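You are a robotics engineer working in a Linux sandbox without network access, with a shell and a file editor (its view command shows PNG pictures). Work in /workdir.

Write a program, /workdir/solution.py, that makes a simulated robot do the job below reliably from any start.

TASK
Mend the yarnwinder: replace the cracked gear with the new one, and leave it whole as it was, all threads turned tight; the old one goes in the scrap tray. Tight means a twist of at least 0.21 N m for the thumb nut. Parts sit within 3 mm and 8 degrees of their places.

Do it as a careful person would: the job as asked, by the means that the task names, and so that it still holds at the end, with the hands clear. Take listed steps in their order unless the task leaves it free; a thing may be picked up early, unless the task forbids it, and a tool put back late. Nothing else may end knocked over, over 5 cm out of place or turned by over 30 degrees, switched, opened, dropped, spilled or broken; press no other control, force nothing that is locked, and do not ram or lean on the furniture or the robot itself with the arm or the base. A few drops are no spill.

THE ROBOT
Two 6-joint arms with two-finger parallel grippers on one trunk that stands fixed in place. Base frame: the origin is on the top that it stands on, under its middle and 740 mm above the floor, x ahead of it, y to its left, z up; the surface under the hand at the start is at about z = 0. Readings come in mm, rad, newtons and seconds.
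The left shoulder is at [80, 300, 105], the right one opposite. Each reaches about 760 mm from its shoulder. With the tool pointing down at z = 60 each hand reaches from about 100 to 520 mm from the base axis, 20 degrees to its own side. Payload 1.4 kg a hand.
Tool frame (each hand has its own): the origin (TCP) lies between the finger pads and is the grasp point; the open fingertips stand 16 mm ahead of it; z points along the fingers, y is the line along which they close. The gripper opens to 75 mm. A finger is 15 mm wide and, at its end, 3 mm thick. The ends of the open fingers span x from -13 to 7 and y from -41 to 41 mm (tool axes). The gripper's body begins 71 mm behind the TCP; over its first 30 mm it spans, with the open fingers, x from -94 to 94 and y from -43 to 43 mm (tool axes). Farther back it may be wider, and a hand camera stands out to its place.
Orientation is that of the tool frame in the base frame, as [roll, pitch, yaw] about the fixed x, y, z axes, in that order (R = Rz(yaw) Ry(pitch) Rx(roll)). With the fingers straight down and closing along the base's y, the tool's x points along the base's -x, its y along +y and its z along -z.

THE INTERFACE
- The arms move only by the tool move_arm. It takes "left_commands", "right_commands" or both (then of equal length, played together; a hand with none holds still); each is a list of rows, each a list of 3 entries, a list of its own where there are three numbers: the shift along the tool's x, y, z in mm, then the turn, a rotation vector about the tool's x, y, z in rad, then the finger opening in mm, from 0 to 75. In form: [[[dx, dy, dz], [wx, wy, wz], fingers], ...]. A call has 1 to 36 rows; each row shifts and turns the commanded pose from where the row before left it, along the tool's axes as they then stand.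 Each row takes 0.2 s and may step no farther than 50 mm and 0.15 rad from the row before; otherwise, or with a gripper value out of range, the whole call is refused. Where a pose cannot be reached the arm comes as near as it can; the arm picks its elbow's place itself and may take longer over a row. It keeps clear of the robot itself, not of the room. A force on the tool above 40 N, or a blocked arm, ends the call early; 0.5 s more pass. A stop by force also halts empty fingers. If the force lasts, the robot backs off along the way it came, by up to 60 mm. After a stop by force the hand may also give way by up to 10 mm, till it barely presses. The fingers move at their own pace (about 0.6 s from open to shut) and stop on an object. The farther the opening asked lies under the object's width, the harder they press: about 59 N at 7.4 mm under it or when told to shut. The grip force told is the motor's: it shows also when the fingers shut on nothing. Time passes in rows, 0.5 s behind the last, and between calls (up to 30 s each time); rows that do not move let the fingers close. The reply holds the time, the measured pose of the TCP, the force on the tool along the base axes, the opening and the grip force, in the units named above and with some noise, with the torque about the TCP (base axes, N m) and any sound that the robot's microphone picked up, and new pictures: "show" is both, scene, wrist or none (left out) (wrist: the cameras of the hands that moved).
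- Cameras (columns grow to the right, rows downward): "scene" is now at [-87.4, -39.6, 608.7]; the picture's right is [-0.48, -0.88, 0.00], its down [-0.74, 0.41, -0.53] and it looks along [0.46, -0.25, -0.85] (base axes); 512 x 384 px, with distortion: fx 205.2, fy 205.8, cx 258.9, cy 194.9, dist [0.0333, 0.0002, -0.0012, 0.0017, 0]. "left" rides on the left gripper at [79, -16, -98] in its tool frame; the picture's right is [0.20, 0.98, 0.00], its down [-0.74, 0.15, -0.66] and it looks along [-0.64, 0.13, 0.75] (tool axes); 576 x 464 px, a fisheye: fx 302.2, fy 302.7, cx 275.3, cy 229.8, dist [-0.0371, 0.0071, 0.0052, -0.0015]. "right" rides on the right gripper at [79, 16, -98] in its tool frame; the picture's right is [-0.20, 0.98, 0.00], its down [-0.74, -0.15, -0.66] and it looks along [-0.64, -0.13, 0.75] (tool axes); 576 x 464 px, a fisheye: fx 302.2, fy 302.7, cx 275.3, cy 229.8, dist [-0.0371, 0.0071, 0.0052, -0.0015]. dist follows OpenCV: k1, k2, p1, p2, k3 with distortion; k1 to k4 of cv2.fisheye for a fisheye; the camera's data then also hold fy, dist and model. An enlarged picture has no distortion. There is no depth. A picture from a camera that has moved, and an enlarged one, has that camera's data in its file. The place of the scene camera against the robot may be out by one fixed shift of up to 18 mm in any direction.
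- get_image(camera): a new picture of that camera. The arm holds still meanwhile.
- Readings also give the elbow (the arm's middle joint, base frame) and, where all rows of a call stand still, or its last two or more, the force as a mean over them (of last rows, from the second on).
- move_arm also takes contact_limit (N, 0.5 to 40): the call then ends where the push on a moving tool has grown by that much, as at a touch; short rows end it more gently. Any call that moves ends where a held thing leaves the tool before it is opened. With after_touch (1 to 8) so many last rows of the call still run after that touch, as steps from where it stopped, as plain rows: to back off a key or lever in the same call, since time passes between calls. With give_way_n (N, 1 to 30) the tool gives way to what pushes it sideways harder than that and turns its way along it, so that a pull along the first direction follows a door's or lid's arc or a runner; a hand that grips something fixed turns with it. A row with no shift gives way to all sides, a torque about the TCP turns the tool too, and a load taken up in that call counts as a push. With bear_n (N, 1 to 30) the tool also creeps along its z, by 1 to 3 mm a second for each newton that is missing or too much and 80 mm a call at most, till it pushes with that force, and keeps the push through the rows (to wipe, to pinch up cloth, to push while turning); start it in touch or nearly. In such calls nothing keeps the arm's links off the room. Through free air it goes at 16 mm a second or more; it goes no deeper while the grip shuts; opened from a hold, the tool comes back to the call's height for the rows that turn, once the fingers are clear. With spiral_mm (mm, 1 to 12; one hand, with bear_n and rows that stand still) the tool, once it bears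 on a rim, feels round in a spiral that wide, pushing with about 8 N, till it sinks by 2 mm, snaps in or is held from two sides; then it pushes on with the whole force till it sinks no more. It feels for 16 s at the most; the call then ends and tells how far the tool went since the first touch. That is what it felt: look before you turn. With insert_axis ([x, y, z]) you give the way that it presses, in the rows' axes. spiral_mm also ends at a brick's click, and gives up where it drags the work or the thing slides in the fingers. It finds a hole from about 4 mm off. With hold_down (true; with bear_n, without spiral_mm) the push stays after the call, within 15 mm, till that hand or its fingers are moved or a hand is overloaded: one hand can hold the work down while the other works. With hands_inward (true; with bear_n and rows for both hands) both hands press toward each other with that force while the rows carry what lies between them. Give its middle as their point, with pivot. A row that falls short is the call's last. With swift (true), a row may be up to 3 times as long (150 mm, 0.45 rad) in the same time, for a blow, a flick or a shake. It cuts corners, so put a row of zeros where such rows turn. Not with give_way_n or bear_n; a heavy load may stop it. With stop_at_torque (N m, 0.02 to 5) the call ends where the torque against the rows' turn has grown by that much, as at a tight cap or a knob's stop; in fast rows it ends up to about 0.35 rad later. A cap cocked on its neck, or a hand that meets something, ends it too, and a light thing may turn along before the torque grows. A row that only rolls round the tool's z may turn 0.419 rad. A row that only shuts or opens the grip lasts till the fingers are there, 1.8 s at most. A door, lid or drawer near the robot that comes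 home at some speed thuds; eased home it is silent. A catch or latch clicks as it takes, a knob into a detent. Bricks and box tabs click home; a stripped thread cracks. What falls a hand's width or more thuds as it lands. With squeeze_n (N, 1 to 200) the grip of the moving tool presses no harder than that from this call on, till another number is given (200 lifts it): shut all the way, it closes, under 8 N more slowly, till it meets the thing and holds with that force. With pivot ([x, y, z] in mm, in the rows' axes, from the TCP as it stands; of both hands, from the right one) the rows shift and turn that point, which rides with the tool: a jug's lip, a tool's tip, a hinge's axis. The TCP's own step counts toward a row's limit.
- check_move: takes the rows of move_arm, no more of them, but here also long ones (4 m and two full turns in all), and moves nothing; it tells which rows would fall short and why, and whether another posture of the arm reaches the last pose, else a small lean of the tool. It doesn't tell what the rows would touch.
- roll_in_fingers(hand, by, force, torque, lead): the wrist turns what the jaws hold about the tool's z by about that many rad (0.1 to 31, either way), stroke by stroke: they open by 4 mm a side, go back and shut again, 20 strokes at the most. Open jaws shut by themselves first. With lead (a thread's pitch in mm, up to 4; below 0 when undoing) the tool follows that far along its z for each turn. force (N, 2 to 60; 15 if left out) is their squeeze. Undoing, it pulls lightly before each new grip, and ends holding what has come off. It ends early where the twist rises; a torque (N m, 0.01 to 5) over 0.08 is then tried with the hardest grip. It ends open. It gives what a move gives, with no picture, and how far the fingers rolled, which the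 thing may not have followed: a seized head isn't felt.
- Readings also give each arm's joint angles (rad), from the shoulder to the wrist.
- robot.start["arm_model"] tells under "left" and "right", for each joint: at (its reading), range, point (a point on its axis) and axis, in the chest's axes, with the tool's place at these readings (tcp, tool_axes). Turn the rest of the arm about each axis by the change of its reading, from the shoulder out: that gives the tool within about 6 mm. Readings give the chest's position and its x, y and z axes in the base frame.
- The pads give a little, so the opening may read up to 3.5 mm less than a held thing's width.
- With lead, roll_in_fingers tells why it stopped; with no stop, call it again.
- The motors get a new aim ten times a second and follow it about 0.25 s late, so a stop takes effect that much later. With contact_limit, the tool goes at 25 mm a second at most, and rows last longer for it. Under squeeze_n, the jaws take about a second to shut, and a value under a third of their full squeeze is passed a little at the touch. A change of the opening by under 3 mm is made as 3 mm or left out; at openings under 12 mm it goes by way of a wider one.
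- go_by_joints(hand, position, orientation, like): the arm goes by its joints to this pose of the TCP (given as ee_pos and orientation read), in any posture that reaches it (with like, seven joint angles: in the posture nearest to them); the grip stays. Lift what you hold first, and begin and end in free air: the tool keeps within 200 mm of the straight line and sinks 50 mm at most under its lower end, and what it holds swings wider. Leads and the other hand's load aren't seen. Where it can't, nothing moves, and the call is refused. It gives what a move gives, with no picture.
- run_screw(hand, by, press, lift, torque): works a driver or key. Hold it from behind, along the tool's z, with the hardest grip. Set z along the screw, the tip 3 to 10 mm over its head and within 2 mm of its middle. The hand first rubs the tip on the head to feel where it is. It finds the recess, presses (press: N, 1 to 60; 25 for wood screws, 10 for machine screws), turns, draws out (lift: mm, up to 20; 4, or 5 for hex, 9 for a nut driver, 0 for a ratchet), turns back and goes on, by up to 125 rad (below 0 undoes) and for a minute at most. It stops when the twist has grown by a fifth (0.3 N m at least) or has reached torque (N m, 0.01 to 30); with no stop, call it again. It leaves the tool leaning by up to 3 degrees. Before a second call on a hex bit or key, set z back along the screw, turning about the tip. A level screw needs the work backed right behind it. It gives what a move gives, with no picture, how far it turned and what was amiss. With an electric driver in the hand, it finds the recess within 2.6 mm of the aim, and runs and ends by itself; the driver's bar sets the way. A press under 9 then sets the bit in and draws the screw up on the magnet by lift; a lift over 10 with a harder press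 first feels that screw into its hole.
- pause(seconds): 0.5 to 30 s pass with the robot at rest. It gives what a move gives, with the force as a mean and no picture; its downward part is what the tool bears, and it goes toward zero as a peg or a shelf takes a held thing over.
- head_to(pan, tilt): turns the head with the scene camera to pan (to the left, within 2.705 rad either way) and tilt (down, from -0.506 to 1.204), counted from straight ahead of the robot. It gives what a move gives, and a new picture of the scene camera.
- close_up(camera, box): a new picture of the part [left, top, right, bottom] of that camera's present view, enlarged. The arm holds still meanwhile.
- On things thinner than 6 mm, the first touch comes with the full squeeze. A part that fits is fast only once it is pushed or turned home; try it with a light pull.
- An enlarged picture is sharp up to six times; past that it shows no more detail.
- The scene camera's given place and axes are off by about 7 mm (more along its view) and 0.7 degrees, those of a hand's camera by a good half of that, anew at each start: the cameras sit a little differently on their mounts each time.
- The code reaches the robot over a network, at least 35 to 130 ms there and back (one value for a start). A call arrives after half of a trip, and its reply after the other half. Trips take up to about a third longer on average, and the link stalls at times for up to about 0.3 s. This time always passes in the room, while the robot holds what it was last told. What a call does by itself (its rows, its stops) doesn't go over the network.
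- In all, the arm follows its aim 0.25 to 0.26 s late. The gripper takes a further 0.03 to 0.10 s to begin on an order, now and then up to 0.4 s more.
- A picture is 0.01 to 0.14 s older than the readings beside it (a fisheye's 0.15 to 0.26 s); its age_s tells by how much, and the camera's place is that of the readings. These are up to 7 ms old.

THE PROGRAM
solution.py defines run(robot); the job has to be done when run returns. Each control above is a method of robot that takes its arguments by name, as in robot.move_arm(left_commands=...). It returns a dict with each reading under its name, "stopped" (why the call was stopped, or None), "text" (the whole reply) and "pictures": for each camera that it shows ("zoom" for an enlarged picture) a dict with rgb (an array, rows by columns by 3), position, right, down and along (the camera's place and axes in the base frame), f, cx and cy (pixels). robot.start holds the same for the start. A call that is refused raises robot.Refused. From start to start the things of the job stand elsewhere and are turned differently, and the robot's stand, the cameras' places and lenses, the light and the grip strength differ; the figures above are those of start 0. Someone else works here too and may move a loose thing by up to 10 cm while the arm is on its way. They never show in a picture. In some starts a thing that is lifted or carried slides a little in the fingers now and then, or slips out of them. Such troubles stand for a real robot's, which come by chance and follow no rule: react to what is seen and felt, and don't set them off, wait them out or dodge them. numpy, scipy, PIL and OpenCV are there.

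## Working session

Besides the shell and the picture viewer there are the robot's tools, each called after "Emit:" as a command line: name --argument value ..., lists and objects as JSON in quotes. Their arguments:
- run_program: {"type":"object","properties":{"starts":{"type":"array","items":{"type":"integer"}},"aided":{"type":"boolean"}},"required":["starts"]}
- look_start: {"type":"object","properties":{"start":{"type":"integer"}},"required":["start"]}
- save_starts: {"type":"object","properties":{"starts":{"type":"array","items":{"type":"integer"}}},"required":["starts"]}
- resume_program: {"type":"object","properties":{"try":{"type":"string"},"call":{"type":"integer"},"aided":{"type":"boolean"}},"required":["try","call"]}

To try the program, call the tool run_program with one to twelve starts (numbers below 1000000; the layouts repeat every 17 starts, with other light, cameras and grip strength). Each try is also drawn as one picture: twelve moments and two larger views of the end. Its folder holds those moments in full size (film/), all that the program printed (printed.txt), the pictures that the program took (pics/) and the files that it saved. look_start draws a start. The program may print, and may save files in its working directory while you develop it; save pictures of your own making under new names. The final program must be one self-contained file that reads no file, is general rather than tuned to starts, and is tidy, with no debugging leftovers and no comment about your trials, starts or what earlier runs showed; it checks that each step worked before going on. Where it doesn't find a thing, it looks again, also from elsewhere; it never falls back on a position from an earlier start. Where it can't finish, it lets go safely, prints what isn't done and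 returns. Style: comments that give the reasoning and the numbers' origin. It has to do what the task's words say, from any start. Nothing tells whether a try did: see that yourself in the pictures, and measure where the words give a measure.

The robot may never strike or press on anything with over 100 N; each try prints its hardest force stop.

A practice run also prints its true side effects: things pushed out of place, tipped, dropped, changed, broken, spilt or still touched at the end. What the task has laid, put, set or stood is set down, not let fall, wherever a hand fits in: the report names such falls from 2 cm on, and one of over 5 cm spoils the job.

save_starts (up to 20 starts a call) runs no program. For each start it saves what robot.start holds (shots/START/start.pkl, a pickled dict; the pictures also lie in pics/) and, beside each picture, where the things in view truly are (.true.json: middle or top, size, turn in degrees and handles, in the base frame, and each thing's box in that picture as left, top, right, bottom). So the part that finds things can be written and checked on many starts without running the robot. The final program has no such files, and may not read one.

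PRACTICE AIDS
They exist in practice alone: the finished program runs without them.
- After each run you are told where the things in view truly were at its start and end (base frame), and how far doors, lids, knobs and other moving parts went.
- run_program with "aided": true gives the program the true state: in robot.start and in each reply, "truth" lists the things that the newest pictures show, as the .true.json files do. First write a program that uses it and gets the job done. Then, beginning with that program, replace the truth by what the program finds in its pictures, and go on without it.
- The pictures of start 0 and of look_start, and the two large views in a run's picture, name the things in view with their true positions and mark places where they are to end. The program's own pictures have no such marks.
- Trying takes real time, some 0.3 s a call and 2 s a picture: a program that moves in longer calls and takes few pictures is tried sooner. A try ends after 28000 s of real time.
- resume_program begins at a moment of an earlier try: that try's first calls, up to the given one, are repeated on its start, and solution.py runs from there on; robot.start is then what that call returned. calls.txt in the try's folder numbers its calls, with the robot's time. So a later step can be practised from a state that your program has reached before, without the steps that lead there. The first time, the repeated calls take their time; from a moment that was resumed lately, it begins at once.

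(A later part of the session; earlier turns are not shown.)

```bash
cd /workdir && cat src/i_mend.py
```

```text
# ---------------------------------------------------------------- the repair

PITCH = 1.25  # of the studs' thread
THREAD = 7.5  # how far a nut rises before it is free
# With this lean the wrist is right over the fingertips, so turning about them leaves the big joints still.
NUT_LEAN = 12 * DEG
# The wrist's friction adds about 0.1 N m to the reading, so this is twice the 0.21 N m that counts as tight.
TIGHT = 0.53
# Steps in degrees that try a hexagon's 60 degrees every 15 and then in between, and end where they began.
HEXAGON_TWISTS = [15, -30, 45, -8, -15, -15, -15, 23]


class Mender(Mover):
    """Takes the winder apart and puts it together again."""

    def survey(self):
        """Finds all things, and sets the hands' cameras right. What an earlier go has found is kept."""
        if not self.parts:
            self.find_winder()
        self.find_leaflet()
        for arm in self.arms[::-1]:
            self.park(arm)
        for pan, tilt in HEAD_TURNS:
            if not self.find_leaflet():
                self.robot.head_to(pan=pan, tilt=tilt)
        middle = carry(self.base.pose, 40 * UP)
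        for arm in self.arms[::-1]:
            self.calibrate(arm)
            if not any(self.watch(arm, middle, side) and self.calibrate(arm) and self.look(arm) for side in (0, 0.4, -0.4)):
                raise Trouble("the %s camera does not show the winder" % arm.side)
        old = self.parts["cracked gear"]
        new, tray = Part("new gear", NEW_GEAR, old.seat, old.width, old.low, old.entry), Thing("scrap tray", TRAY, self.base.pose)
        new.seated = False
        if new.name not in self.parts:
            self.hunt(new)
            self.parts[new.name] = new
        self.hunt(tray)
        self.tray = tray
        # The bar needs the largest place, so that is kept free from the start.
        bar = self.parts["bridge bar"]
        bar.spot = self.plan_aside(bar, gone=self.seated(CONE, CAP, CRANK, NUT))[2][0]

    def take_off(self, part):
        if part in self.loose():
            return
        if part.shape is NUT and part.over_seat(part.pose):
            arm = self.unscrew(part)
            self.lift(arm)
            return self.set_aside(arm)
        arm, grasp, places = self.plan_aside(part)
        self.pick(arm, part, grasp)
        self.set_down(arm, places)

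    def scrap(self, part):
        places = part.alike(raised(self.tray.pose, TRAY_FLOOR))
        arm = self.fetch(part, places)
        place = self.bring(arm, places, 40)
        if not self.look(arm, self.tray, spread((8, 8, 3), (1, 1, 4))):
            raise Lost(self.tray, "is not where it was")
        self.tray.pose = level(self.tray.pose)
        self.put_down(arm, upright(*self.tray.pose[:2, 3], TRAY_FLOOR, yaw_of(place)), TRAY_FLOOR)
        part.scrapped = True

    def put_on(self, part):
        if part.shape is not NUT:
            self.fit_on(part, 0.0)
        else:
            if not part.over_seat(part.pose) or (part.pose - part.seat)[2, 3] > THREAD + 2:
                self.fit_on(part, THREAD)
            self.screw_on(part)
        part.seated = True

    def fit_on(self, part, rests):
        """Brings a part from wherever it is onto its axle or studs, down to `rests` above its seat."""
        arm = self.fetch(part, part.alike(part.seat))
        for _ in range(3):
            self.aim(arm, part)
            if self.lower(arm, part, rests):
                break
            self.lift(arm)
        else:
            raise Trouble("the %s does not go down to its seat" % part.name)
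        if part.shape is CRANK:
            self.turn_home(arm, part)
        self.let_go(arm)
        part.pose = upright(*part.seat[:2, 3], part.seat[2, 3] + rests, yaw_of(part.pose))
        if not self.look(arm, part, spread((0.6, 0.6, 3), (1, 1, 0 if part.round else 2)), close=True) or not self.sits(part, rests):
            raise Lost(part, "does not sit on its seat")
        part.pose = level(part.pose, part.seat[2, 3] + rests)

    @staticmethod
    def sits(part, rests=0.0):
        """The task allows 3 mm and 8 degrees; the cameras are good to about 1 mm and 1 degree."""
        off = inv(raised(part.seat, rests)) @ part.pose
        return np.hypot(*off[:2, 3]) < 2.5 and abs(off[2, 3]) < 2.2 and tilt_of(off) < 5 * DEG

    # ------------------------------------------------------------ fitting parts

    def aim(self, arm, part):
        """Brings the held part right over its axle or studs."""
        height = part.entry - part.seat[2, 3]
        over = raised(self.bring(arm, part.alike(part.seat), height + 10), height)
        if part.shape is BAR:
            self.look_past(arm, raised(over, 12))
        for height in (6, 3):
            planned = arm.tool @ arm.hold
            self.need_held(arm)
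            over = over @ upright(yaw=part.round * yaw_of(inv(planned) @ part.pose))
            if Arm.length(over, part.pose) > 25:
                self.travel(arm, raised(over, 10) @ inv(arm.hold))
            arm.settle(raised(over, height) @ inv(arm.hold))

    def look_past(self, arm, over):
        """The bar hides the winder from the hand's camera, so it is held to one side for a look."""
        for x, y in ((-60, 0), (-45, 0), (-60, 40), (60, 80)):
            tool = over @ pose((x, y, 0)) @ inv(arm.hold)
            if self.rate(arm, arm.held, tool[None], 0, self.things())[0] > 0 and clearance(
                    (tool @ arm.hold)[None], BAR.skin, self.things())[0] > 10:
                self.travel(arm, tool)
                self.look(arm)
                return self.travel(arm, over @ inv(arm.hold))

    @staticmethod
    def about_axis(arm, shift, twist):
        """The command that shifts the held part and turns it about its own upright axis."""
        axis = (arm.read @ arm.hold)[:3, 3]
        return upright(*(axis + shift), twist) @ pose(-axis) @ arm.command

    def wiggle(self, arm, radius, twist):
        """Commands that circle twice round the present one and twist the held part to and fro."""
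        angles = np.arange(1, 17) * FULL_TURN / 8
        sizes = np.minimum(1, np.minimum(angles, angles[-1] - angles) / 2)
        return [self.about_axis(arm, size * radius * np.array([np.cos(a), np.sin(a), 0]), size * twist * np.sin(a / 2))
                for a, size in zip(angles, sizes)]

    def lower(self, arm, part, rests):
        """Lowers the held part, and tells whether it is down to `rests` above its seat. Where it stands on a rim, on
        teeth or on a hexagon, it is wiggled, and if that does not help, eased off and turned on a little."""

        def left():
            self.check_hold(arm)
            return (arm.tool @ arm.hold - part.seat)[2, 3] - rests

        # No rim is less than 8 mm above a seat. The cap's press fit takes its last 5 mm.
        near = 6 if part.shape is CAP else 3
        twists = {BAR: [0, 0, 0], CRANK: HEXAGON_TWISTS, CONE: HEXAGON_TWISTS}.get(part.shape, [9, -18, 9])
        for attempt, twist in enumerate(twists):
            before = np.inf
            while near < left() < before - 2:
                before = left()
                arm.shift([0, 0, -before - 3], 4, rest=0, contact_limit=5)
                if left() > near:
                    radius, angle = (2.5 + 1.5 * attempt, 1) if part.shape is BAR else (2 + attempt / 4, 12)
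                    arm.bear(4, self.wiggle(arm, radius, angle * DEG))
            if left() <= near:
                # A push fit goes home under 25 N at the most.
                arm.bear(27 if part.shape is CAP else 5, rest=12 if part.shape is CAP else 4)
                # The arm gives by 1 mm for 3 N, and would spring forward on letting go.
                arm.shift([0, 0, max(0, arm.force[2] - 3) / 3], 4, rest=1)
                return True
            arm.shift([0, 0, 4], rest=0)
            arm.glide([self.about_axis(arm, 0, twist * DEG)], rest=0)
        return False

    def turn_home(self, arm, crank):
        """Turns the held crank, and the gears with it, till it points as it did."""
        for _ in range(3):
            self.need_held(arm)
            off = yaw_of(inv(crank.pose) @ crank.seat)
            if abs(off) < 2 * DEG:
                return
            arm.glide([self.about_axis(arm, 0, off * share) for share in (0.5, 1)], rest=1)

    # ------------------------------------------------------------ the nuts

    def plan_strokes(self, nut):
        """The arm that can swing its hand farthest round the nut, and the ends of that swing."""
        best = (0,)
        for arm in self.arms:
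            yaws = arm.bearing(nut.seat[:3, 3]) + np.arange(-105, 106, 5) * DEG
            tools = np.array([self.at_nut(nut, yaw, 0) for yaw in yaws])
            rating = self.rate(arm, nut, tools, nut.rise(nut.seat), self.things(nut))
            for run in np.split(np.arange(len(yaws)), np.flatnonzero(rating < 22)):
                run = run[rating[run] >= 22]
                if len(run) > 8 and rating[run].sum() * (1 - 0.1 * arm.parked) > best[0]:
                    best = rating[run].sum() * (1 - 0.1 * arm.parked), arm, yaws[run[0]], yaws[run[-1]]
        if len(best) == 1:
            raise Trouble("no hand can turn the %s" % nut.name)
        return best[1:]

    @staticmethod
    def at_nut(nut, yaw, height):
        return upright(*nut.seat[:2, 3], nut.seat[2, 3] + height) @ nut.grasp(yaw, NUT_LEAN)

    def swing(self, arm, nut, start, end, height, lead=0.0, pace=0.3):
        """Commands that turn the hand round the stud from one yaw to another, following the thread."""
        return [arm.reading_for(self.at_nut(nut, yaw, np.clip(height + lead * (yaw - start) / FULL_TURN, 0, THREAD)))
                for yaw in start + (end - start) * eased(abs(end - start) / pace)]

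    def straddle(self, arm, nut, first, last, height):
        """Learns the hand's true place over the whole swing, then lowers the open fingers round the nut."""
        arm.opening = nut.wide
        self.travel(arm, self.at_nut(nut, last, 26))
        self.look(arm)
        for a, b in ((last, (first + last) / 2), ((first + last) / 2, first)):
            self.steer(arm, [self.at_nut(nut, yaw, 26) for yaw in np.linspace(a, b, 3)[1:]])
            self.look(arm)
        self.steer(arm, [self.at_nut(nut, first, height + 12)], 8)
        self.look(arm)
        self.steer(arm, [self.at_nut(nut, first, height)], 6)

    @staticmethod
    def stroke(arm, commands, **options):
        if not arm.send(commands, rest=1, swift=True, **options):
            raise Trouble("the %s arm was stopped at a nut: %s" % (arm.side, arm.reply["stopped"]))

    def nut_height(self, arm, nut, height):
        """Measures how far the nut stands over its seat, where that is thought to be `height`."""
        nut.pose = raised(nut.seat, height)
        if not self.look(arm, nut, spread((0.5, 0.5, 2), (0.5, 0.5, 0)), close=True):
            raise Lost(nut, "is not on its stud")
        return (nut.pose - nut.seat)[2, 3]

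    def unscrew(self, nut):
        """Undoes a nut, and ends holding it on top of its thread."""
        arm, first, last = self.plan_strokes(nut)
        risen = np.clip((nut.pose - nut.seat)[2, 3], 0, THREAD)
        self.straddle(arm, nut, first, last, risen)
        nut.seated = False
        while risen < 2 * THREAD:
            # 7 mm under its width, the fingers squeeze their hardest.
            self.stroke(arm, [nut.width - 7] + self.swing(arm, nut, first, last, risen, PITCH), squeeze_n=200)
            risen += PITCH * (last - first) / FULL_TURN
            nut.pose = raised(nut.seat, min(risen, THREAD))
            if risen > THREAD:
                # A nut that is still on its thread holds the soft arm back.
                hold, before = inv(arm.tool) @ nut.pose, arm.tool[2, 3]
                arm.shift([0, 0, 7], 4)
                if arm.tool[2, 3] - before > 4:
                    arm.held, arm.hold = nut, hold
                    return arm
                arm.shift([0, 0, -7], 4, rest=0)
            self.stroke(arm, [nut.wide] + self.swing(arm, nut, last, first, risen))
        raise Trouble("the %s does not come off" % nut.name)

    def screw_on(self, nut):
        """Runs a nut down that stands on its stud, and tightens it."""
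        arm, last, first = self.plan_strokes(nut)
        height, step = (nut.pose - nut.seat)[2, 3], PITCH * (first - last) / FULL_TURN
        self.straddle(arm, nut, first, last, height)
        for count in range(int(3 * THREAD / step)):
            if height - step > 1.2:
                # The hand leads the nut by 1.5 mm, which presses it into the thread with about 4 N.
                self.stroke(arm, [nut.width - 7] + self.swing(arm, nut, first, last, height - 1.5, PITCH), squeeze_n=200)
            else:
                arm.grip(nut.width - 7, squeeze_n=200)
                if not arm.send(self.swing(arm, nut, first, last, height - 1, PITCH, 0.11), stop_at_torque=0.22) and self.tighten(arm):
                    break
            height = max(0, height - step)
            self.stroke(arm, [nut.wide] + self.swing(arm, nut, hand_yaw(arm.tool), first, height))
            if count % 4 == 3:
                height = np.clip(self.nut_height(arm, nut, height), 0, THREAD)
        else:
            raise Trouble("the %s does not get tight" % nut.name)
        arm.grip(nut.wide)
        self.steer(arm, [self.at_nut(nut, hand_yaw(arm.tool), 26)], 10)
        if self.nut_height(arm, nut, 0) > 1.5:
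            raise Trouble("the %s has jammed on its thread" % nut.name)
        nut.pose = nut.seat

    @staticmethod
    def tighten(arm):
        """Twists on in small steps till the torque at rest shows tight; the wrist gives 1 degree for 0.12 N m."""
        for twist in [5] + [2] * 12:
            arm.shift([0, 0, 0, 0, 0, -twist * DEG], rest=3)
            if arm.moment[2] > TIGHT:
                return True
        return False

    # ------------------------------------------------------------ the whole job

    def free_hands(self):
        """Sets down what is held, and raises the open hands."""
        for arm in self.arms:
            if arm.held:
                self.lift(arm)
                self.set_aside(arm)
            if not arm.parked:
                arm.grip(min(75, max(arm.opening, arm.width + 12)))
                self.rise(arm, min(60, 135 - arm.tool[2, 3]))

    def recover(self):
        """Gets back to empty hands, with each part standing on the table or on its axle, in a known place."""
        self.free_hands()
        if self.tray and self.tray.lost:
            self.hunt(self.tray)
        for part in self.parts.values():
            if part.lost:
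                self.find_again(part)
        for part in self.parts.values():
            if not (part.seated or part.scrapped or part.over_seat(part.pose) or part in self.loose()):
                self.pick_up_fallen(part)

    def find_again(self, part):
        """Looks for a lost part on its axle, then lying anyhow near where it was, then all over the table."""
        part.seated, was = False, part.pose
        if np.linalg.norm((was - part.seat)[:2, 3]) < 25 and (arm := self.watcher(part.seat[:3, 3])):
            for height in np.arange(part.seat[2, 3], part.entry + 6, 8):
                part.pose = upright(*part.seat[:2, 3], height, yaw_of(was))
                if self.look(arm, part, spread((1, 1, 3), (2, 2, 0 if part.round else 10)), close=True):
                    part.lost = False
                    return
        for side in (0, 0.8, -0.8):
            part.pose = level(was)
            if arm := self.watcher(carry(part.pose, 20 * UP), side):
                if self.spot_thing(self.hand_eye(arm), part, 70 + 60 * abs(side), flat=False) and self.confirm(part, side):
                    return
        part.pose = level(was)
        self.hunt(part)

    def confirm(self, part, side):
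        """One view leaves a part's distance open, so it is checked from two more sides."""
        doubt = spread(6, 5)
        for turn in (0.6, -0.6):
            if self.inspect(part, doubt, side + turn):
                part.lost, doubt = False, part.doubt + spread(1.5, 1)
        if abs(part.pose[2, 3]) < 3 and tilt_of(part.pose) < (2 if part.shape is BAR else 7) * DEG:
            part.pose = level(part.pose)
        return not part.lost

    def persist(self, step, *parts):
        """Does a step, and if that goes wrong, tidies up and tries again."""
        for attempt in range(7):
            try:
                if attempt and self.parts:
                    self.recover()
                if self.tray:
                    self.review(self.head_eye())
                return step(*parts)
            except (Trouble, self.robot.Refused) as trouble:
                print("Setback: %s." % trouble)
        raise Trouble("a step has failed seven times")

    def point_crank(self, crank):
        """Fitting the cone may have turned the gears on."""
        if not crank.seated:
            self.put_on(crank)
        if not self.inspect(crank, spread(0.5, (0.5, 0.5, 10))):
            raise Trouble("the crank does not show on its seat")
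        if abs(yaw_of(inv(crank.seat) @ crank.pose)) > 3 * DEG:
            plan = self.best_arm(crank, crank.pose, crank.seat[None])
            if not plan:
                raise Trouble("no hand can turn the crank")
            self.reach_for(plan[0], crank, plan[1])
            self.close_on(plan[0], crank)
            self.turn_home(plan[0], crank)
            self.let_go(plan[0])

    def steps(self):
        """The leaflet's steps backward as far as the big gear, then forward again."""
        *others, old, new = self.parts.values()
        return ([("take off the " + p.name, self.take_off, p) for p in others] + [("scrap the cracked gear", self.scrap, old)]
                + [("put on the " + p.name, self.put_on, p) for p in [new] + others[::-1]]
                + [("turn the crank to where it pointed", self.point_crank, self.parts["crank"])])

    def leave(self):
        """Ends with both hands empty and out of the way, as far as that can be done."""
        for arm in self.arms:
            with suppress(Trouble, self.robot.Refused):
                if arm.held:
                    self.set_aside(arm)
            with suppress(Trouble, self.robot.Refused):
                if arm.held:
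                    # Wherever it is, the part is lowered till it touches before it is let go.
                    arm.shift([0, 0, -(arm.tool @ arm.hold)[2, 3] - 10], 4, contact_limit=5)
                    self.let_go(arm)
        with suppress(Trouble, self.robot.Refused):
            self.free_hands()
            for arm in self.arms:
                if not arm.parked:
                    self.park(arm)


def run(robot):
    job, to_do = Mender(robot), []
    try:
        job.persist(job.survey)
        to_do = job.steps()
        while to_do:
            job.persist(*to_do[0][1:])
            del to_do[0]
        print("The yarnwinder is mended.")
    except Trouble as trouble:
        print("Giving up, as %s. Not done: %s." % (trouble, "; ".join(step[0] for step in to_do) or "everything"))
    finally:
        job.leave()
```

```bash
cd /workdir && cat work/dev.py work/ex7.py work/off.py work/build.sh work/lg.sh; ls runs/023_start24 runs/023_start24/film; ls runs/023_start24/pics | wc -l
```

```text
# ================= development harness
import pickle,sys,time,os,json,traceback
np.set_printoptions(precision=2,suppress=True,linewidth=200)
import builtins
_LOG=open('log.txt','w') if os.getcwd()!='/workdir' else open('/tmp/log.txt','w')
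def log(*a,**k): builtins.print(*a,**k,file=_LOG,flush=True)
def print(*a): builtins.print('#%d'%ROBOT.calls,*a);log('PRINT',*a)
U6=np.array([1,1,1,57.3,57.3,57.3]);LASTTRUTH=[];ROBOT=None;JOB=None;KEEP=True
class Logged:
    def __init__(s,robot,calls=0):
        s.r=robot;s.start=robot.start;s.Refused=robot.Refused;s.calls=calls;s.t=0
    def __getattr__(s,n):
        if n.startswith('__'): raise AttributeError(n)
        def f(**k):
            global LASTTRUTH
            s.calls+=1;r=getattr(s.r,n)(**k);s.t=r.get('t',s.t)
            if r.get('truth'): LASTTRUTH=r['truth']
            extra=[l for l in r['text'].split('\n') if l and 'changed by as much' not in l and not l.startswith(('left_','right_','chest','head','t:','left joints','right joints','truth','stops so far'))] if n not in('get_image','close_up') else []
            if extra: log('      [%d %s] %s'%(s.calls,n,' | '.join(extra)[:300]))
            return r
        return f
def report(arm,tag):
    log('   %-10s #%d t%.0f %s'%(tag,ROBOT.calls,ROBOT.t,arm.side[0]),arm.tool[:3,3].round(1),'yaw %.0f lean %.0f'%(hand_yaw(arm.tool)/DEG,np.arccos(-arm.tool[2,2])/DEG),'r-c',(gap(arm.read,arm.command)*U6).round(1),'F',arm.force.round(0),'Mz',arm.moment[2],'w',arm.width)
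SHAPES={k:v for k,v in list(globals().items()) if isinstance(v,Shape)}
def sname(sh): return ([k for k,v in SHAPES.items() if v is sh] or ['finger'])[0]
class Saver(pickle.Pickler):
    def persistent_id(s,o):
        if isinstance(o,Logged): return 'ROBOT'
        if isinstance(o,Shape): return sname(o)
        if isinstance(o,type) and globals().get(o.__name__) is o and o.__module__ in('<run_path>','__main__','builtins'): return o.__name__
class Loader(pickle.Unpickler):
    def persistent_load(s,n): return globals()[n]
def save(job,name):
    for a in job.arms: a.reply={k:v for k,v in a.reply.items() if k!='pictures'}
    Saver(open('ck_%s.pkl'%name,'wb')).dump((ROBOT.calls,job));log('== checkpoint',name,'call',ROBOT.calls,'t',ROBOT.t)
def load(robot,path):
    global ROBOT,JOB
    ROBOT=Logged(robot);ROBOT.calls,JOB=Loader(open(path,'rb')).load()
    for t in JOB.fixed+[JOB.tray]+list(JOB.parts.values()):
        for k,v in dict(lost=False,doubt=None,trail=[],scrapped=t.shape is OLD_GEAR and 2<t.pose[2,3]<6).items(): t.__dict__.setdefault(k,v)
    JOB.__dict__.setdefault('leaflet',JOB.fixed[-1])
    return JOB
def begin(robot):
    global ROBOT,JOB
    ROBOT=Logged(robot);JOB=Mender(ROBOT);return JOB
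def packed(p): return dict(rgb=cv2.imencode('.jpg',p.rgb.astype(np.uint8),[1,97,cv2.IMWRITE_JPEG_SAMPLING_FACTOR,cv2.IMWRITE_JPEG_SAMPLING_FACTOR_444])[1],f=p.f[0],fy=p.f[1],cx=p.centre[0],cy=p.centre[1],model=p.model,dist=p.dist,position=p.read[:3,3],right=p.read[:3,0],down=p.read[:3,1],along=p.read[:3,2])
_refine=Fit.refine;NFIT=[0]
def refine(s,*a,**k):
    _refine(s,*a,**k);NFIT[0]+=1;log('      fit%d %s q%.2f len%d'%(NFIT[0],'+'.join(sname(g[0]) for g in s.group),s.quality,s.length),(s.step*U6).round(1))
    if KEEP and (s.quality<0.72 or KEEP==2): Saver(open('fit_%04d.pkl'%NFIT[0],'wb')).dump(dict(pics=[packed(p) for p in s.pictures],group=s.group if sname(s.group[0][0])!='finger' else [],others=[o for o in s.others if sname(o[0])!='finger'],fingers=[T for sh,T in s.group+s.others if sname(sh)=='finger'],about=s.about,doubt=s.doubt,step=s.step,call=ROBOT.calls))
    return s
Fit.refine=refine
def trace(cls,name,after):
    f=getattr(cls,name);static=isinstance(cls.__dict__[name],staticmethod)
    def g(*a,**k):
        r=f(*a,**k);after(r,*a,**k);return r
    setattr(cls,name,staticmethod(g) if static else g)
OFFSET=np.zeros(3)
def tru(part,T=None):
    T=part.pose if T is None else T
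    if hasattr(JOB,'truthW'): T=JOB.truthW@inv(JOB.base.pose)@T
    out=[(np.linalg.norm(np.array(t['centre'])-T[:3,3]),t) for t in LASTTRUTH if t['name']==('thumb nut' if 'nut' in part.name else part.name)]
    if not out: return ()
    t=min(out,key=lambda x:x[0])[1];c=carry(T,(part.shape.corners.max(0)+part.shape.corners.min(0))/2)
    return 'est-true',(c-t['centre']).round(1),'yaw %.1f/%.0f tilt %.1f/%d'%(yaw_of(T)/DEG,wrap((t['yaw']+90)*DEG)/DEG,tilt_of(T)/DEG,t['tilt'])
def _fw(r,s):
    t=[t for t in s.robot.start.get('truth',[]) if t['name']=='bridge bar']
    if t: s.truthW=upright(*t[0]['centre'][:2]);log('winder error',gap(s.base.pose,s.truthW)*U6)
trace(Bench,'find_winder',_fw)
trace(Bench,'locate',lambda r,s,arm,pics,part,*a,**k:log('      #%d %s %s'%(ROBOT.calls,part.name,'at' if r else 'NOT at'),part.pose[:3,3].round(1),*tru(part)))
trace(Bench,'spot_thing',lambda r,s,eye,part,*a,**k:(r or not a) and log('      #%d spot %s by %s: %s'%(ROBOT.calls,part.name,eye.name,r),part.pose[:3,3].round(1),*tru(part)))
trace(Bench,'review',lambda r,*a:r and print('moved'))
def _held(arm,tag):
    report(arm,tag)
    if arm.held: log('         above seat %.1f'%(arm.tool@arm.hold-arm.held.seat)[2,3],*tru(arm.held,arm.tool@arm.hold))
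trace(Arm,'bear',lambda r,s,*a,**k:_held(s,'bear'))
trace(Arm,'shift',lambda r,s,*a,**k:_held(s,'touch') if 'contact_limit' in k else report(s,'twist') if k.get('rest')==3 else None)
for _n in ('travel','reach_for','close_on','lift'): trace(Mover,_n,lambda r,s,arm,*a,_n=_n,**k:report(arm,_n))
for _n in ('straddle','aim','turn_home'): trace(Mender,_n,lambda r,s,arm,*a,_n=_n,**k:report(arm,_n))
trace(Mender,'plan_strokes',lambda r,*a:log('   strokes',r[0].side,round(r[1]/DEG),round(r[2]/DEG)))
trace(Mender,'stroke',lambda r,arm,*a,**k:report(arm,'stroke') if k else None)
_recover=Mender.recover
def recover(s):
    for a in s.arms:
        if not a.parked: report(a,'TROUBLE')
    for t in s.things():
        if t.lost: log('   LOST',t.name,'at',t.pose[:3,3].round())
    save(s,'t%d'%ROBOT.calls);return _recover(s)
Mender.recover=recover
trace(Mender,'find_again',lambda r,s,part:log('   FOUND',part.name,part.pose[:3,3].round(1),*tru(part)))
def guarded(f):
    def run(robot):
        try: f(robot)
        except Exception as e: log(traceback.format_exc());print('FAILED',repr(e)[:300])
    return run
def do_steps(job,first=0,last=99):
    for k,(text,step,part) in list(enumerate(job.steps()))[first:last]:
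        log('=====',k,text);job.persist(step,part);save(job,'%02d'%(k+1))
_persist=Mender.persist;NSTEP=[0]
def persist(s,step,*parts):
    log('=====',NSTEP[0],step.__name__,*[p.name for p in parts]);_persist(s,step,*parts);save(s,'%02d'%NSTEP[0]);NSTEP[0]+=1
Mender.persist=persist
_run=run
@guarded
def run(robot):
    global ROBOT,JOB
    ROBOT=Logged(robot);init=Mender.__init__
    def remember(s,r):
        global JOB
        JOB=s;init(s,r)
    Mender.__init__=remember
    _run(ROBOT);save(JOB,'end')
"""offline helper: exec current src + dev harness, load checkpoints"""
import sys,glob,time,os
os.chdir('/workdir')
for _f in sorted(glob.glob('/workdir/src/[a-w]_*.py'))+['/workdir/work/dev.py']: exec(compile(open(_f).read(),_f,'exec'))
say=builtins.print
class R: Refused=Exception;start={}
def ck(run,k): return load(R(),f'/workdir/runs/{run}/ck_{k}.pkl')
#!/bin/bash
cd /workdir; cat src/*.py "$@" > solution.py; python3 -c "compile(open('solution.py').read(),'solution.py','exec')"
#!/bin/bash
# lg.sh RUN FROMPATTERN N [grep -v pattern]
sed -n "/$2/,\$p" /workdir/runs/$1/log.txt | grep -v -E "${4:-XXXX}" | sed -E 's/r-c \[0\. 0\. 0\. 0\. 0\. 0\.\] //; s/ +/ /g; s/\[ /[/g' | cut -c1-170 | head -$3
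runs/023_start24:
calls.txt
ck_00.pkl
ck_01.pkl
ck_02.pkl
ck_end.pkl
ck_t154.pkl
ck_t170.pkl
ck_t186.pkl
ck_t202.pkl
ck_t218.pkl
ck_t234.pkl
film
film.png
fit_0013.pkl
fit_0014.pkl
fit_0015.pkl
fit_0016.pkl
fit_0017.pkl
fit_0020.pkl
fit_0021.pkl
fit_0025.pkl
fit_0030.pkl
fit_0031.pkl
fit_0034.pkl
fit_0035.pkl
fit_0037.pkl
fit_0038.pkl
fit_0039.pkl
fit_0041.pkl
fit_0043.pkl
fit_0046.pkl
fit_0047.pkl
fit_0049.pkl
fit_0050.pkl
fit_0052.pkl
fit_0053.pkl
fit_0055.pkl
fit_0075.pkl
log.txt
pics
printed.txt
solution.py

runs/023_start24/film:
00_0s.png
01_11s.png
02_38s.png
03_60s.png
04_77s.png
05_114s.png
06_182s.png
07_243s.png
08_280s.png
09_329s.png
10_385s.png
11_422s.png
292
```

```bash
cd /workdir && grep -n "=====" runs/023_start24/log.txt | head; grep -n -A40 "===== .* crank" runs/023_start24/log.txt | head -70 | cut -c1-220
```

```text
1:===== 0 survey
98:===== 1 take_off yarn cone
123:===== 2 take_off axle cap
149:===== 3 take_off crank
149:===== 3 take_off crank
150-   travel     #145 t230 r [205.4 -84.3 134.6] yaw 60 lean 1 r-c [-0.1  0.5 -0.4  0.2  0.1 -0.1] F [3. 4. 2.] Mz 0.0 w 74.9
151-      fit78 BASE+BAR q0.91 len437 [ 0.5 -1.5  0.  -0.4  0.4  0.1]
152-      fit79 CRANK q0.83 len60 [-0.2  0.2 -0.1  0.   0.  -0.2]
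153-      #146 crank at [204.9 -86.1  69.9] est-true [0.2 0.2 0.1] yaw -0.2/0 tilt 0.0/1
154-      fit80 BASE+BAR q0.93 len615 [-0.4  0.3 -0.3 -0.1 -0.1 -0.1]
155-      fit81 CRANK q0.86 len126 [-0.  -0.2 -0.1  0.  -0.   0.3]
156-      #149 crank at [204.9 -86.3  69.8] est-true [ 0.2 -0.1 -0. ] yaw 0.1/0 tilt 0.0/1
157-   reach_for  #153 t237 r [202.  -88.7  88.5] yaw 61 lean 1 r-c [-7.7 -7.4  7.5 -0.9  1.8  0.1] F [ 2.  3. 28.] Mz -0.02 w 45.9
158-PRINT Setback: the crank slipped out of the fingers.
159-   TROUBLE    #154 t243 r [199.5 -87.1  88.5] yaw 60 lean 2 r-c [-10.2  -5.7   7.6  -0.4   2.5  -0.1] F [ 1.  1. 26.] Mz 0.04 w 38.4
160-   LOST crank at [201. -84.  70.]
161-== checkpoint t154 call 154 t 243.2
162-   travel     #157 t250 r [ 147.7 -153.6  195.6] yaw 56 lean 20 r-c [ 0.7  0.7 -0.1  0.1 -0.1  0.1] F [2. 1. 2.] Mz 0.07 w 75.0
163-      fit82 BASE+BAR q0.82 len589 [-0.8  0.3  0.4  0.4 -0.4  0.1]
164-      fit83 CRANK q0.87 len163 [ 1.  -0.6  0.9 -2.8 -3.3 -1.3]
165-      #159 crank at [206.1 -86.8  70.9] est-true [ 0.2 -0.2  0.1] yaw -1.2/-2 tilt 4.3/5
166-   FOUND crank [206.1 -86.8  70.9] est-true [ 0.2 -0.2  0.1] yaw -1.2/-2 tilt 4.3/5
167-   travel     #161 t258 r [204.1 -85.4 134.7] yaw 59 lean 4 r-c [-0.6 -0.1 -0.7  0.1  0.1 -0.3] F [-2. -3. -2.] Mz -0.04 w 75.0
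168-      fit84 BASE+BAR q0.92 len444 [ 0.  -0.7  0.3 -0.1  0.1  0. ]
169-      fit85 CRANK q0.84 len60 [-0.2  0.4 -0.6 -0.  -0.2 -0.5]
170-      #162 crank at [206.  -86.5  70.3] est-true [ 0.1  0.3 -0.6] yaw -1.6/-2 tilt 4.5/5
171-      fit86 BASE+BAR q0.92 len468 [ 0.1  0.4 -0.2  0.  -0.1 -0.1]
172-      fit87 CRANK q0.85 len128 [ 0.1 -0.2 -0.   0.5 -0.4  0.1]
173-      #165 crank at [206.1 -86.7  70.3] est-true [-0.  -0.1 -0.7] yaw -1.6/-2 tilt 4.5/5
174-   reach_for  #169 t266 r [202.2 -90.   89.1] yaw 59 lean 5 r-c [ -9.2 -13.7   8.1  -2.7   2.5   0.4] F [-2. -2. 29.] Mz 0.02 w 46.8
175-PRINT Setback: the crank slipped out of the fingers.
176-   TROUBLE    #170 t272 r [198.9 -87.4  88.6] yaw 59 lean 4 r-c [-12.5 -11.    7.8  -2.    3.5   0.5] F [-1. -1. 28.] Mz 0.04 w 36.8
177-   LOST crank at [202. -84.  70.]
178-== checkpoint t170 call 170 t 272.4
179-   travel     #173 t280 r [ 148.8 -155.5  195.3] yaw 56 lean 20 r-c [ 1.1 -0.  -0.3 -0.1 -0.3  0.2] F [2. 0. 2.] Mz 0.01 w 74.8
180-      fit88 BASE+BAR q0.84 len596 [-0.4  0.1 -0.3  0.1 -0.   0.1]
181-      fit89 CRANK q0.88 len166 [ 0.9 -0.6  1.  -3.  -3.4 -1.5]
182-      #175 crank at [206.  -86.9  71. ] est-true [ 0.2 -0.6  0.1] yaw -3.0/-4 tilt 4.6/6
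183-   FOUND crank [206.  -86.9  71. ] est-true [ 0.2 -0.6  0.1] yaw -3.0/-4 tilt 4.6/6
184-   travel     #177 t287 r [204.  -84.3 136. ] yaw 57 lean 4 r-c [-0.6  0.4 -0.2  0.3  0.2 -0.2] F [-3. -3. -2.] Mz -0.05 w 74.8
185-      fit90 BASE+BAR q0.93 len450 [ 0.4 -0.5  0.  -0.1  0.  -0.1]
186-      fit91 CRANK q0.88 len64 [ 0.   0.2 -0.8  0.2 -0.7 -0.7]
187-      #178 crank at [206.1 -86.7  70.2] est-true [-0.  -0.3 -0.9] yaw -3.7/-4 tilt 5.0/6
188-      fit92 BASE+BAR q0.94 len469 [-1.3  1.   0.   0.2 -0.1  0.3]
189-      fit93 CRANK q0.88 len135 [-0.1  0.2  0.   0.3 -0.   0.2]
```

```bash
cd /workdir && grep -n "=====\|PRINT" runs/023_start18/log.txt | cut -c1-150; work/lg.sh 023_start18 '===== 6' 45 'BASE'
```

```text
1:===== 0 survey
104:===== 1 take_off yarn cone
129:===== 2 take_off axle cap
155:===== 3 take_off crank
182:===== 4 take_off left nut
216:===== 5 take_off right nut
240:PRINT Setback: the right nut slipped out of the fingers.
264:===== 6 take_off bridge bar
288:===== 7 take_off double gear
316:===== 8 scrap cracked gear
343:===== 9 put_on new gear
373:===== 10 put_on double gear
407:===== 11 put_on bridge bar
422:PRINT Setback: the bridge bar slipped out of the fingers.
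444:PRINT Setback: no hand can take the bridge bar to a free place.
447:PRINT Setback: no hand can take the bridge bar to a free place.
450:PRINT Setback: no hand can take the bridge bar to a free place.
453:PRINT Setback: no hand can take the bridge bar to a free place.
456:PRINT Setback: no hand can take the bridge bar to a free place.
459:PRINT Setback: no hand can take the bridge bar to a free place.
460:PRINT Giving up, as a step has failed seven times. Not done: put on the bridge bar; put on the right nut; put on the left nut; put on the crank; p
===== 6 take_off bridge bar
 travel #272 t512 l [260.9 -126.6 121.7] yaw -90 lean 20 r-c [-1. 1. -0. 0.2 0.3 0.2] F [-3. 5. -2.] Mz 0.01 w 75.0
 fit124 BAR q0.87 len197 [0. -0.1 -0.2 -0.1 0. 0. ]
 #273 bridge bar at [263.3 -133.5 55.8] est-true [0. -0.1 -0.7] yaw 0.0/0 tilt 0.1/0
 fit126 BAR q0.84 len372 [-0. -0.1 -0. -0. -0. 0. ]
 #276 bridge bar at [263.3 -133.5 55.8] est-true [0. -0.1 -0.7] yaw 0.0/0 tilt 0.1/0
 reach_for #278 t517 l [264. -128.7 74. ] yaw -90 lean 20 r-c [0.9 0.8 -0.7 0. -0. -0.2] F [4. -9. 2.] Mz 0.08 w 58.0
 close_on #279 t519 l [263.5 -129.2 75.8] yaw -90 lean 20 r-c [0.3 0.3 1.1 -0.2 -0. -0.2] F [1. -2. 1.] Mz 0.02 w 41.7
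 fit127 BAR q0.91 len376 [-1.1 0.1 -0.2 0.1 -0.1 0.2]
 #282 bridge bar at [264.1 -136.1 107.5] est-true [0.7 -2.6 51. ] yaw -0.1/0 tilt 1.2/0
 lift #282 t522 l [263.9 -130.4 126.8] yaw -90 lean 21 r-c [0.7 -0.9 3.1 -1.2 -0.3 -0.2] F [-4. 8. -5.] Mz 0.02 w 41.7
 travel #283 t525 l [165.1 -113. 57.9] yaw -90 lean 20 r-c [0.5 0.7 -0.7 0.1 -0.1 -0.2] F [2. -6. 0.] Mz -0.03 w 41.3
 fit130 BAR q0.95 len239 [2.4 -0.2 5.2 0.6 0.4 -0.1]
 #286 bridge bar at [164.8 -117.9 32.2] est-true [-98.4 15.5 -24.3] yaw -0.6/0 tilt 0.9/0
 touch #288 t531 l [164.4 -115.2 24.7] yaw -90 lean 21 F [-1. 6. -1.] Mz 0.0 w 41.3
 above seat -56.4 est-true [-98.8 13.3 -56.9] yaw -0.5/0 tilt 0.4/0
 fit132 BAR q0.93 len253 [0.1 -0.8 -0.5 0.1 -0. -0.1]
 #291 bridge bar at [164.5 -121. -0.5] est-true [-98.8 12.4 -57. ] yaw -0.5/0 tilt 0.1/0
== checkpoint 06 call 291 t 534.3
===== 7 take_off double gear
 travel #293 t542 l [197.8 468.1 155.3] yaw 50 lean 10 r-c [-1.1 0.2 0.1 0.1 -0.2 -0.1] F [-2. -2. -3.] Mz -0.05 w 75.0
 travel #294 t547 r [261.9 -136.3 121.8] yaw 69 lean 10 r-c [-0.3 -0.5 0.2 -0.1 0.1 -0.2] F [-2. -3. -2.] Mz -0.05 w 74.5
 fit134 DOUBLE q0.97 len132 [0.5 0.5 0.3 0. 0.1 3.3]
 #295 double gear at [263.8 -132.9 20.3] est-true [0.6 0.5 -0.2] yaw 3.3/-15 tilt 0.1/0
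 fit136 DOUBLE q0.92 len164 [-0.1 -0.6 -0.4 0. 0. -0.1]
 #298 double gear at [263.8 -133.5 19.9] est-true [0.5 -0.1 -0.6] yaw 3.2/-15 tilt 0.1/0
 reach_for #299 t551 r [262.7 -134.8 60.6] yaw 70 lean 10 r-c [-0.2 0.1 0.2 0. -0. -0. ] F [0. 0. 1.] Mz -0.04 w 35.5
 close_on #300 t554 r [262.9 -134.3 59.3] yaw 70 lean 10 r-c [-0. 0.6 -1.1 -0.1 0.1 0.3] F [-1. -1. 0.] Mz -0.02 w 18.9
 fit138 DOUBLE q0.98 len229 [-0.2 0.1 0.3 -0.4 0.9 -0.8]
 #303 double gear at [264.5 -132.3 80.1] est-true [1.3 1.3 59.6] yaw 4.1/-15 tilt 0.9/0
 lift #303 t557 r [264.3 -133.3 119.7] yaw 70 lean 10 r-c [1.2 1.8 -3.1 -0. -0.1 0.3] F [0. 0. -3.] Mz -0.01 w 18.9
 travel #304 t563 r [292. 83.1 80.5] yaw 37 lean 11 r-c [-1.1 -0. 0.4 0.1 0.2 0.3] F [-4. -7. -2.] Mz 0.02 w 18.9
 fit140 CRANK q0.00 len0 [0. 0. 0. 0. 0. 0.]
 fit141 CRANK q0.00 len0 [0. 0. 0. 0. 0. 0.]
 fit143 DOUBLE q0.99 len112 [-0.1 -0.3 0.4 -0.2 0.3 0. ]
 #309 double gear at [291.9 85.2 40.6] est-true [29. 218.5 20.1] yaw -28.8/-15 tilt 0.6/0
 touch #311 t568 r [292.8 83.2 42.9] yaw 37 lean 11 F [-1. -2. -3.] Mz 0.04 w 18.9
 above seat -17.1 est-true [31.1 217.3 -17.6] yaw -29.5/-15 tilt 0.7/0
 fit145 DOUBLE q0.98 len141 [-1.5 0.9 1.9 -0.1 0.2 0. ]
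 #314 double gear at [293.1 85.4 1.9] est-true [30.1 218.7 -18.6] yaw -29.5/-15 tilt 0.2/0
== checkpoint 07 call 314 t 571.0
===== 8 scrap cracked gear
 travel #316 t574 r [263.2 -81.7 147.7] yaw 49 lean 10 r-c [0.4 0.4 0.2 -0.1 -0.3 -0.4] F [2. 4. 2.] Mz -0.04 w 74.9
 fit147 OLD_GEAR q0.55 len100 [-0. 0. 0. 0.1 0.1 -7.4]
 #317 cracked gear NOT at [263.2 -81.4 20. ] est-true [0. -0. 0.] yaw 0.0/9 tilt 0.0/0
```

```bash
cd /workdir && for s in 17 19 21 23 26 27 28 29 30 33; do echo "-- $s"; grep -A6 "===== .* crank" runs/023_start$s/log.txt | grep -m2 "travel" | cut -c1-80;  grep "reach_for" runs/023_start$s/log.txt | sed -E 's/ +/ /g' | awk '{printf "%s ", $0; print ""}' | sed -E 's/.*F \[ ?//; s/\] Mz.*//' | awk '{printf "%s ", $3}'; echo; done
```

```text
-- 17
   travel     #88 t113 r [271.4 -77.1 136.9] yaw 1 lean 20 r-c [ 0.1  1.4 -0.   
   travel     #598 t1052 r [ 210.9 -469.2  155.2] yaw -48 lean 10 r-c [ 4.  -0.8
0. 0. 2. 1. 2. 1. 2. 2. 1. 2. 2. 2. 3. 3. 2. 
-- 19
   travel     #96 t126 r [316.7 -43.  137. ] yaw 49 lean 10 r-c [ 0.8  0.6  0.2 
   travel     #514 t978 l [189.8 463.8 157. ] yaw 52 lean 10 r-c [-4.3 -1.4  0.8
-2. 2. 15. 1. 2. -1. -2. 2. -1. 2. 2. 2. 2. 2. 
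-- 21
   travel     #81 t120 r [318.8  15.5 137.2] yaw 51 lean 11 r-c [ 0.7  0.6  0.3 
   travel     #538 t1067 l [192.7 467.3 157.6] yaw 52 lean 11 r-c [-3.  -0.   1.
1. -2. 16. 1. 2. -1. 2. 0. 2. 2. 1. 2. 2. 2. 
-- 23
   travel     #88 t122 r [ 313.2 -113.8  138.1] yaw 39 lean 11 r-c [ 0.6  0.1  0
   travel     #515 t986 r [211.3  21.8  66.8] yaw 42 lean 10 r-c [-0.3 -0.8  0.1
1. 2. 1. 2. 2. 2. 1. -0. 2. 2. 0. 2. 2. 2. 2. 2. 
-- 26
   travel     #88 t120 r [294.1 -29.9 137.1] yaw 49 lean 10 r-c [ 0.1  0.2  0.2 
   travel     #563 t1048 l [208.3 111.   66. ] yaw -48 lean 9 r-c [-1.1  0.8 -0.
1. -1. -2. 0. 2. 2. 0. -1. 1. 0. -2. 1. 2. 2. 2. 
-- 27
   travel     #131 t203 r [235.7 -83.3 136.7] yaw -21 lean 10 r-c [-0.3 -0.5  0.
   travel     #646 t1227 r [ 209.  -465.5  155.8] yaw -48 lean 9 r-c [3.5 0.8 0.
2. 2. 2. 2. 0. 2. 2. 2. 1. 2. -2. 2. 2. 2. 2. 
-- 28
   travel     #143 t206 r [202.9 -24.4 137. ] yaw -1 lean 11 r-c [ 0.2 -1.   0.2
   travel     #783 t1370 l [135.7 129.4  67.8] yaw -9 lean 10 r-c [-0.8 -1.3  0.
2. -1. 1. 2. 2. 0. -0. 1. 2. 2. 14. 2. 2. 2. 3. 2. 
-- 29
   travel     #76 t103 r [ 323.4 -173.   137. ] yaw 0 lean 11 r-c [ 0.6  0.   0.
   travel     #528 t971 r [ 159.5 -173.7   68.6] yaw 2 lean 10 r-c [-1.  -2.1  0
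2. 2. 2. 2. 2. -1. 1. 2. 3. 2. -0. 2. 1. 2. 
-- 30
   travel     #211 t355 r [268.  -80.8 136.2] yaw 40 lean 10 r-c [-0.2  0.1 -0.1
   travel     #649 t1291 r [128.6 -63.4  67.9] yaw 42 lean 10 r-c [ 0.3 -0.6  0.
2. 1. 2. 1. 2. 2. 2. 1. 2. -0. 2. 2. 2. 2. 2. 
-- 33
   travel     #128 t183 r [324.9  75.1 139.1] yaw 10 lean 20 r-c [0.1 0.4 0.8 0.
   travel     #618 t1131 l [163.4 143.4  67.5] yaw -20 lean 10 r-c [ 0.  -0.4  0
2. 3. 2. 1. 3. 1. 2. 0. 2. 2. 2. 2. 2. 3. 2. 2. 
```

```bash
cd /workdir && work/lg.sh 023_start18 '===== 11' 42 'XXX'; grep -n -B12 -A24 "right nut slipped" runs/023_start18/log.txt | sed -E 's/ +/ /g' | cut -c1-160 | grep -v stroke
```

```text
===== 11 put_on bridge bar
 travel #394 t682 r [162.5 -118.7 56.9] yaw 89 lean 1 r-c [-0.8 0.5 -0.1 0.3 0.2 -0.1] F [-1. -3. -2.] Mz -0.02 w 74.8
 fit182 BASE q0.99 len133 [0.3 -0.5 -0. 0.1 0. 0.1]
 fit183 BAR q0.96 len278 [0.5 -0.1 -0.7 -0.1 -0.1 -0. ]
 #395 bridge bar at [165. -121.1 -0.7] est-true [-98.3 12.4 -57.2] yaw -0.6/0 tilt 0.2/0
 fit184 BASE q1.00 len136 [0.4 0.7 -0.4 0.1 0.1 -0.1]
 fit185 BAR q0.93 len477 [0.2 -0.9 0.3 -0.2 -0. -0.1]
 #398 bridge bar at [165.1 -122. -0.4] est-true [-98.2 11.5 -56.9] yaw -0.7/0 tilt 0.4/0
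 reach_for #399 t686 r [165.1 -121.2 17.5] yaw 90 lean 1 r-c [-0. -0.1 0.3 -0.1 0. 0.2] F [-0. 0. 2.] Mz 0.01 w 57.9
 close_on #400 t688 r [164.9 -121.8 16.9] yaw 90 lean 1 r-c [-0.2 -0.7 -0.3 -0.1 0. 0.2] F [1. 2. 2.] Mz -0.01 w 41.9
 fit186 BASE q0.92 len187 [0.5 0.2 -0.1 -0.1 -0. -0.1]
 fit187 BAR q0.88 len371 [0.2 -0.1 -0.9 -0.2 0.1 -0.1]
 #403 bridge bar at [165.2 -120.4 40.4] est-true [-98.1 13. -16.1] yaw -0.3/0 tilt 0.2/0
 lift #403 t691 r [165.1 -120.1 56.7] yaw 90 lean 0 r-c [0.5 1.2 -2.6 0. -0.1 0.4] F [0. -1. -3.] Mz 0.02 w 41.9
 [404 move_arm] stopped in row 4 (right hand): the held thing left the tool; the commanded pose is now the measured one
PRINT Setback: the bridge bar slipped out of the fingers.
 TROUBLE #404 t694 r [205. -118.8 107.4] yaw 95 lean 0 F [-3. -3. -2.] Mz -0.03 w 8.5
 LOST bridge bar at [205. -119. 91.]
== checkpoint t404 call 404 t 693.8
 travel #407 t702 r [156.6 -165.8 159.6] yaw 51 lean 10 r-c [-0.2 0.7 0.4 0.2 -0.1 0.1] F [1. 2. 2.] Mz 0.08 w 74.8
 fit188 BASE q0.91 len328 [0.6 -1. 0.9 0. 0.1 -0.4]
 fit189 BAR q0.90 len764 [-0.3 -2.1 0.6 0. -0.1 3.5]
 fit190 BAR q0.91 len776 [0.6 11.8 -6.3 0.4 19.8 -2.6]
 fit191 BAR q0.90 len764 [14.4 10.7 -14.3 5.9 0. -2.6]
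 fit192 BAR q0.89 len754 [13.4 -3.2 -6.3 -0.5 -19.8 -2.5]
 fit193 BAR q0.67 len541 [8.6 21.2 -26.7 11.9 7.8 1.1]
 fit194 BAR q0.89 len754 [14.4 10.8 -14.2 -6.1 0.4 -2.6]
 #414 spot bridge bar by right: True [179.6 -114.2 0.5] est-true [-83.7 19.3 -56. ] yaw 2.0/0 tilt 0.2/0
 travel #415 t707 r [175.7 -182.3 145.1] yaw 91 lean 10 r-c [0.6 -0. 0.2 -0. -0.1 -0.3] F [-0. 1. 1.] Mz -0.05 w 74.8
 fit195 BASE q0.92 len575 [1. 0.7 0.9 0.4 0.3 0.1]
 fit196 BAR q0.81 len662 [-0.1 -0.9 -1.1 0.1 -0.6 0.1]
 #417 bridge bar at [179.6 -115.1 -0.6] est-true [-83.7 18.4 -57.1] yaw 2.1/0 tilt 0.8/0
 travel #418 t712 r [112.2 -134.8 141.8] yaw 23 lean 10 r-c [-0.8 -0.1 -0.7 -0. 0.2 0.3] F [1. -2. -2.] Mz 0.04 w 74.8
 fit197 BASE q0.84 len424 [0.4 -0.3 1. -0.1 -0.1 -0.1]
 fit198 BAR q0.82 len715 [-0.6 0.1 0.3 -0.2 1.3 -0.2]
 #420 bridge bar at [179. -115. -0.3] est-true [-84.2 18.5 -56.8] yaw 1.9/0 tilt 0.5/0
 FOUND bridge bar [179. -115. 0.] est-true [-84.3 18.5 -56.5] yaw 1.9/0 tilt 0.0/0
PRINT Setback: no hand can take the bridge bar to a free place.
 TROUBLE #421 t712 r [111.9 -134.2 140.9] yaw 23 lean 9 r-c [-0.8 -0.1 -0.7 -0. 0.2 0.3] F [1. -2. -2.] Mz 0.04 w 74.8
== checkpoint t421 call 421 t 712.1
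PRINT Setback: no hand can take the bridge bar to a free place.
 TROUBLE #423 t714 r [112. -134.2 141. ] yaw 23 lean 9 r-c [-0.7 -0.1 -0.6 -0. 0.2 0.3] F [1. -0. -1.] Mz 0.02 w 74.8
235- fit110 BASE+BAR q0.80 len393 [-0.1 -0.1 0.8 0.1 0.2 0. ]
236- fit111 NUT q0.98 len125 [-0.5 -0.1 -0.2 1.5 -0.7 4.8]
237- #251 right nut at [ 264.9 -258.3 96.5] est-true [ 0.5 0. -0. ] yaw -4.7/130 tilt 0.5/2
238- lift #251 t477 r [ 266.9 -262.5 116.6] yaw 116 lean 13 r-c [ 1.3 0.1 -1.8 0.7 0.2 -0.6] F [-1. 0. -3.] Mz -0.05 w 28.3
239- [252 move_arm] stopped in row 36 (right hand): the held thing left the tool; the commanded pose is now the measured one
240:PRINT Setback: the right nut slipped out of the fingers.
241- TROUBLE #252 t485 r [ 183.7 -463.1 59.5] yaw -60 lean 11 r-c [0. 0. 0. 0. 0. 0.] F [1. 0. 2.] Mz -0.05 w 22.5
242- LOST right nut at [ 186. -467. 39.]
243-== checkpoint t252 call 252 t 485.4
244- travel #255 t492 r [ 150.2 -409.2 159.8] yaw -54 lean 10 r-c [-0.2 -0.4 0.5 -0.2 0. -0.2] F [-1. -0. -1.] Mz -0.05 w 74.5
245- fit112 BASE+BAR q0.91 len99 [ 0.3 -0.9 -0.8 0.2 0.3 -0. ]
246- fit113 NUT q0.68 len114 [ 2.9 4.5 -0.7 0.7 -2.3 1.3]
247- fit114 NUT q0.75 len126 [ 3.1 -4.5 -1.4 -25.5 1.4 -7.8]
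248- fit115 NUT q0.71 len107 [ -2.3 -3.6 0.2 30.4 -4. -10. ]
249- fit116 NUT q0.78 len130 [ -0.5 -6.3 -1.1 -13. 0.6 6. ]
250- fit117 NUT q0.82 len138 [-1.7 4.5 -1.1 1.7 1.8 6.3]
251- fit118 NUT q0.86 len142 [-2.7 4.8 0.1 1.8 2. 6.5]
252- #262 spot right nut by right: True [ 172.1 -417.8 -1.1] est-true [ -92.5 -159. -97.6] yaw 155.5/130 tilt 2.5/2
253- travel #263 t497 r [ 197.8 -464.5 154. ] yaw -50 lean 9 r-c [-1. 1. -0.4 0.3 0.2 -0.1] F [-2. 2. -3.] Mz -0.03 w 74.5
254- travel #264 t504 l [ 228.6 -154.8 152.2] yaw -106 lean 40 r-c [ 1. -0.5 0.6 -0.1 -0.1 0.3] F [-3. 5. -3.] Mz 0.04 w 75.0
255- fit119 BASE+BAR q0.91 len321 [-0. -4.1 -0.8 0.1 -0.2 0. ]
256- fit120 NUT q0.66 len84 [-0.3 1.1 -2. 6.9 0.9 1.1]
257- #266 right nut at [ 172. -419. -3.1] est-true [ -92.3 -159.3 -99.7] yaw 156.5/130 tilt 9.1/2
258- travel #267 t508 l [ 168.9 -178.4 194.4] yaw -96 lean 31 r-c [-0.9 -0.6 0.6 -0.3 0. -0.4] F [-2. 7. -5.] Mz -0.07 w 75.0
259- fit121 BASE+BAR q0.83 len239 [ 2.3 1.2 0.4 -0.1 -0.2 0.5]
260- fit122 NUT q0.74 len121 [-0.4 0.6 -0.5 -1.9 -0.8 -2.1]
261- #269 right nut at [ 172.1 -419.7 -3.5] est-true [ -92.3 -160.4 -100. ] yaw 154.4/130 tilt 7.1/2
262- FOUND right nut [ 172.1 -419.7 -3.5] est-true [ -92.3 -160.4 -100. ] yaw 154.4/130 tilt 7.1/2
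263-== checkpoint 05 call 270 t 508.4
264-===== 6 take_off bridge bar
```

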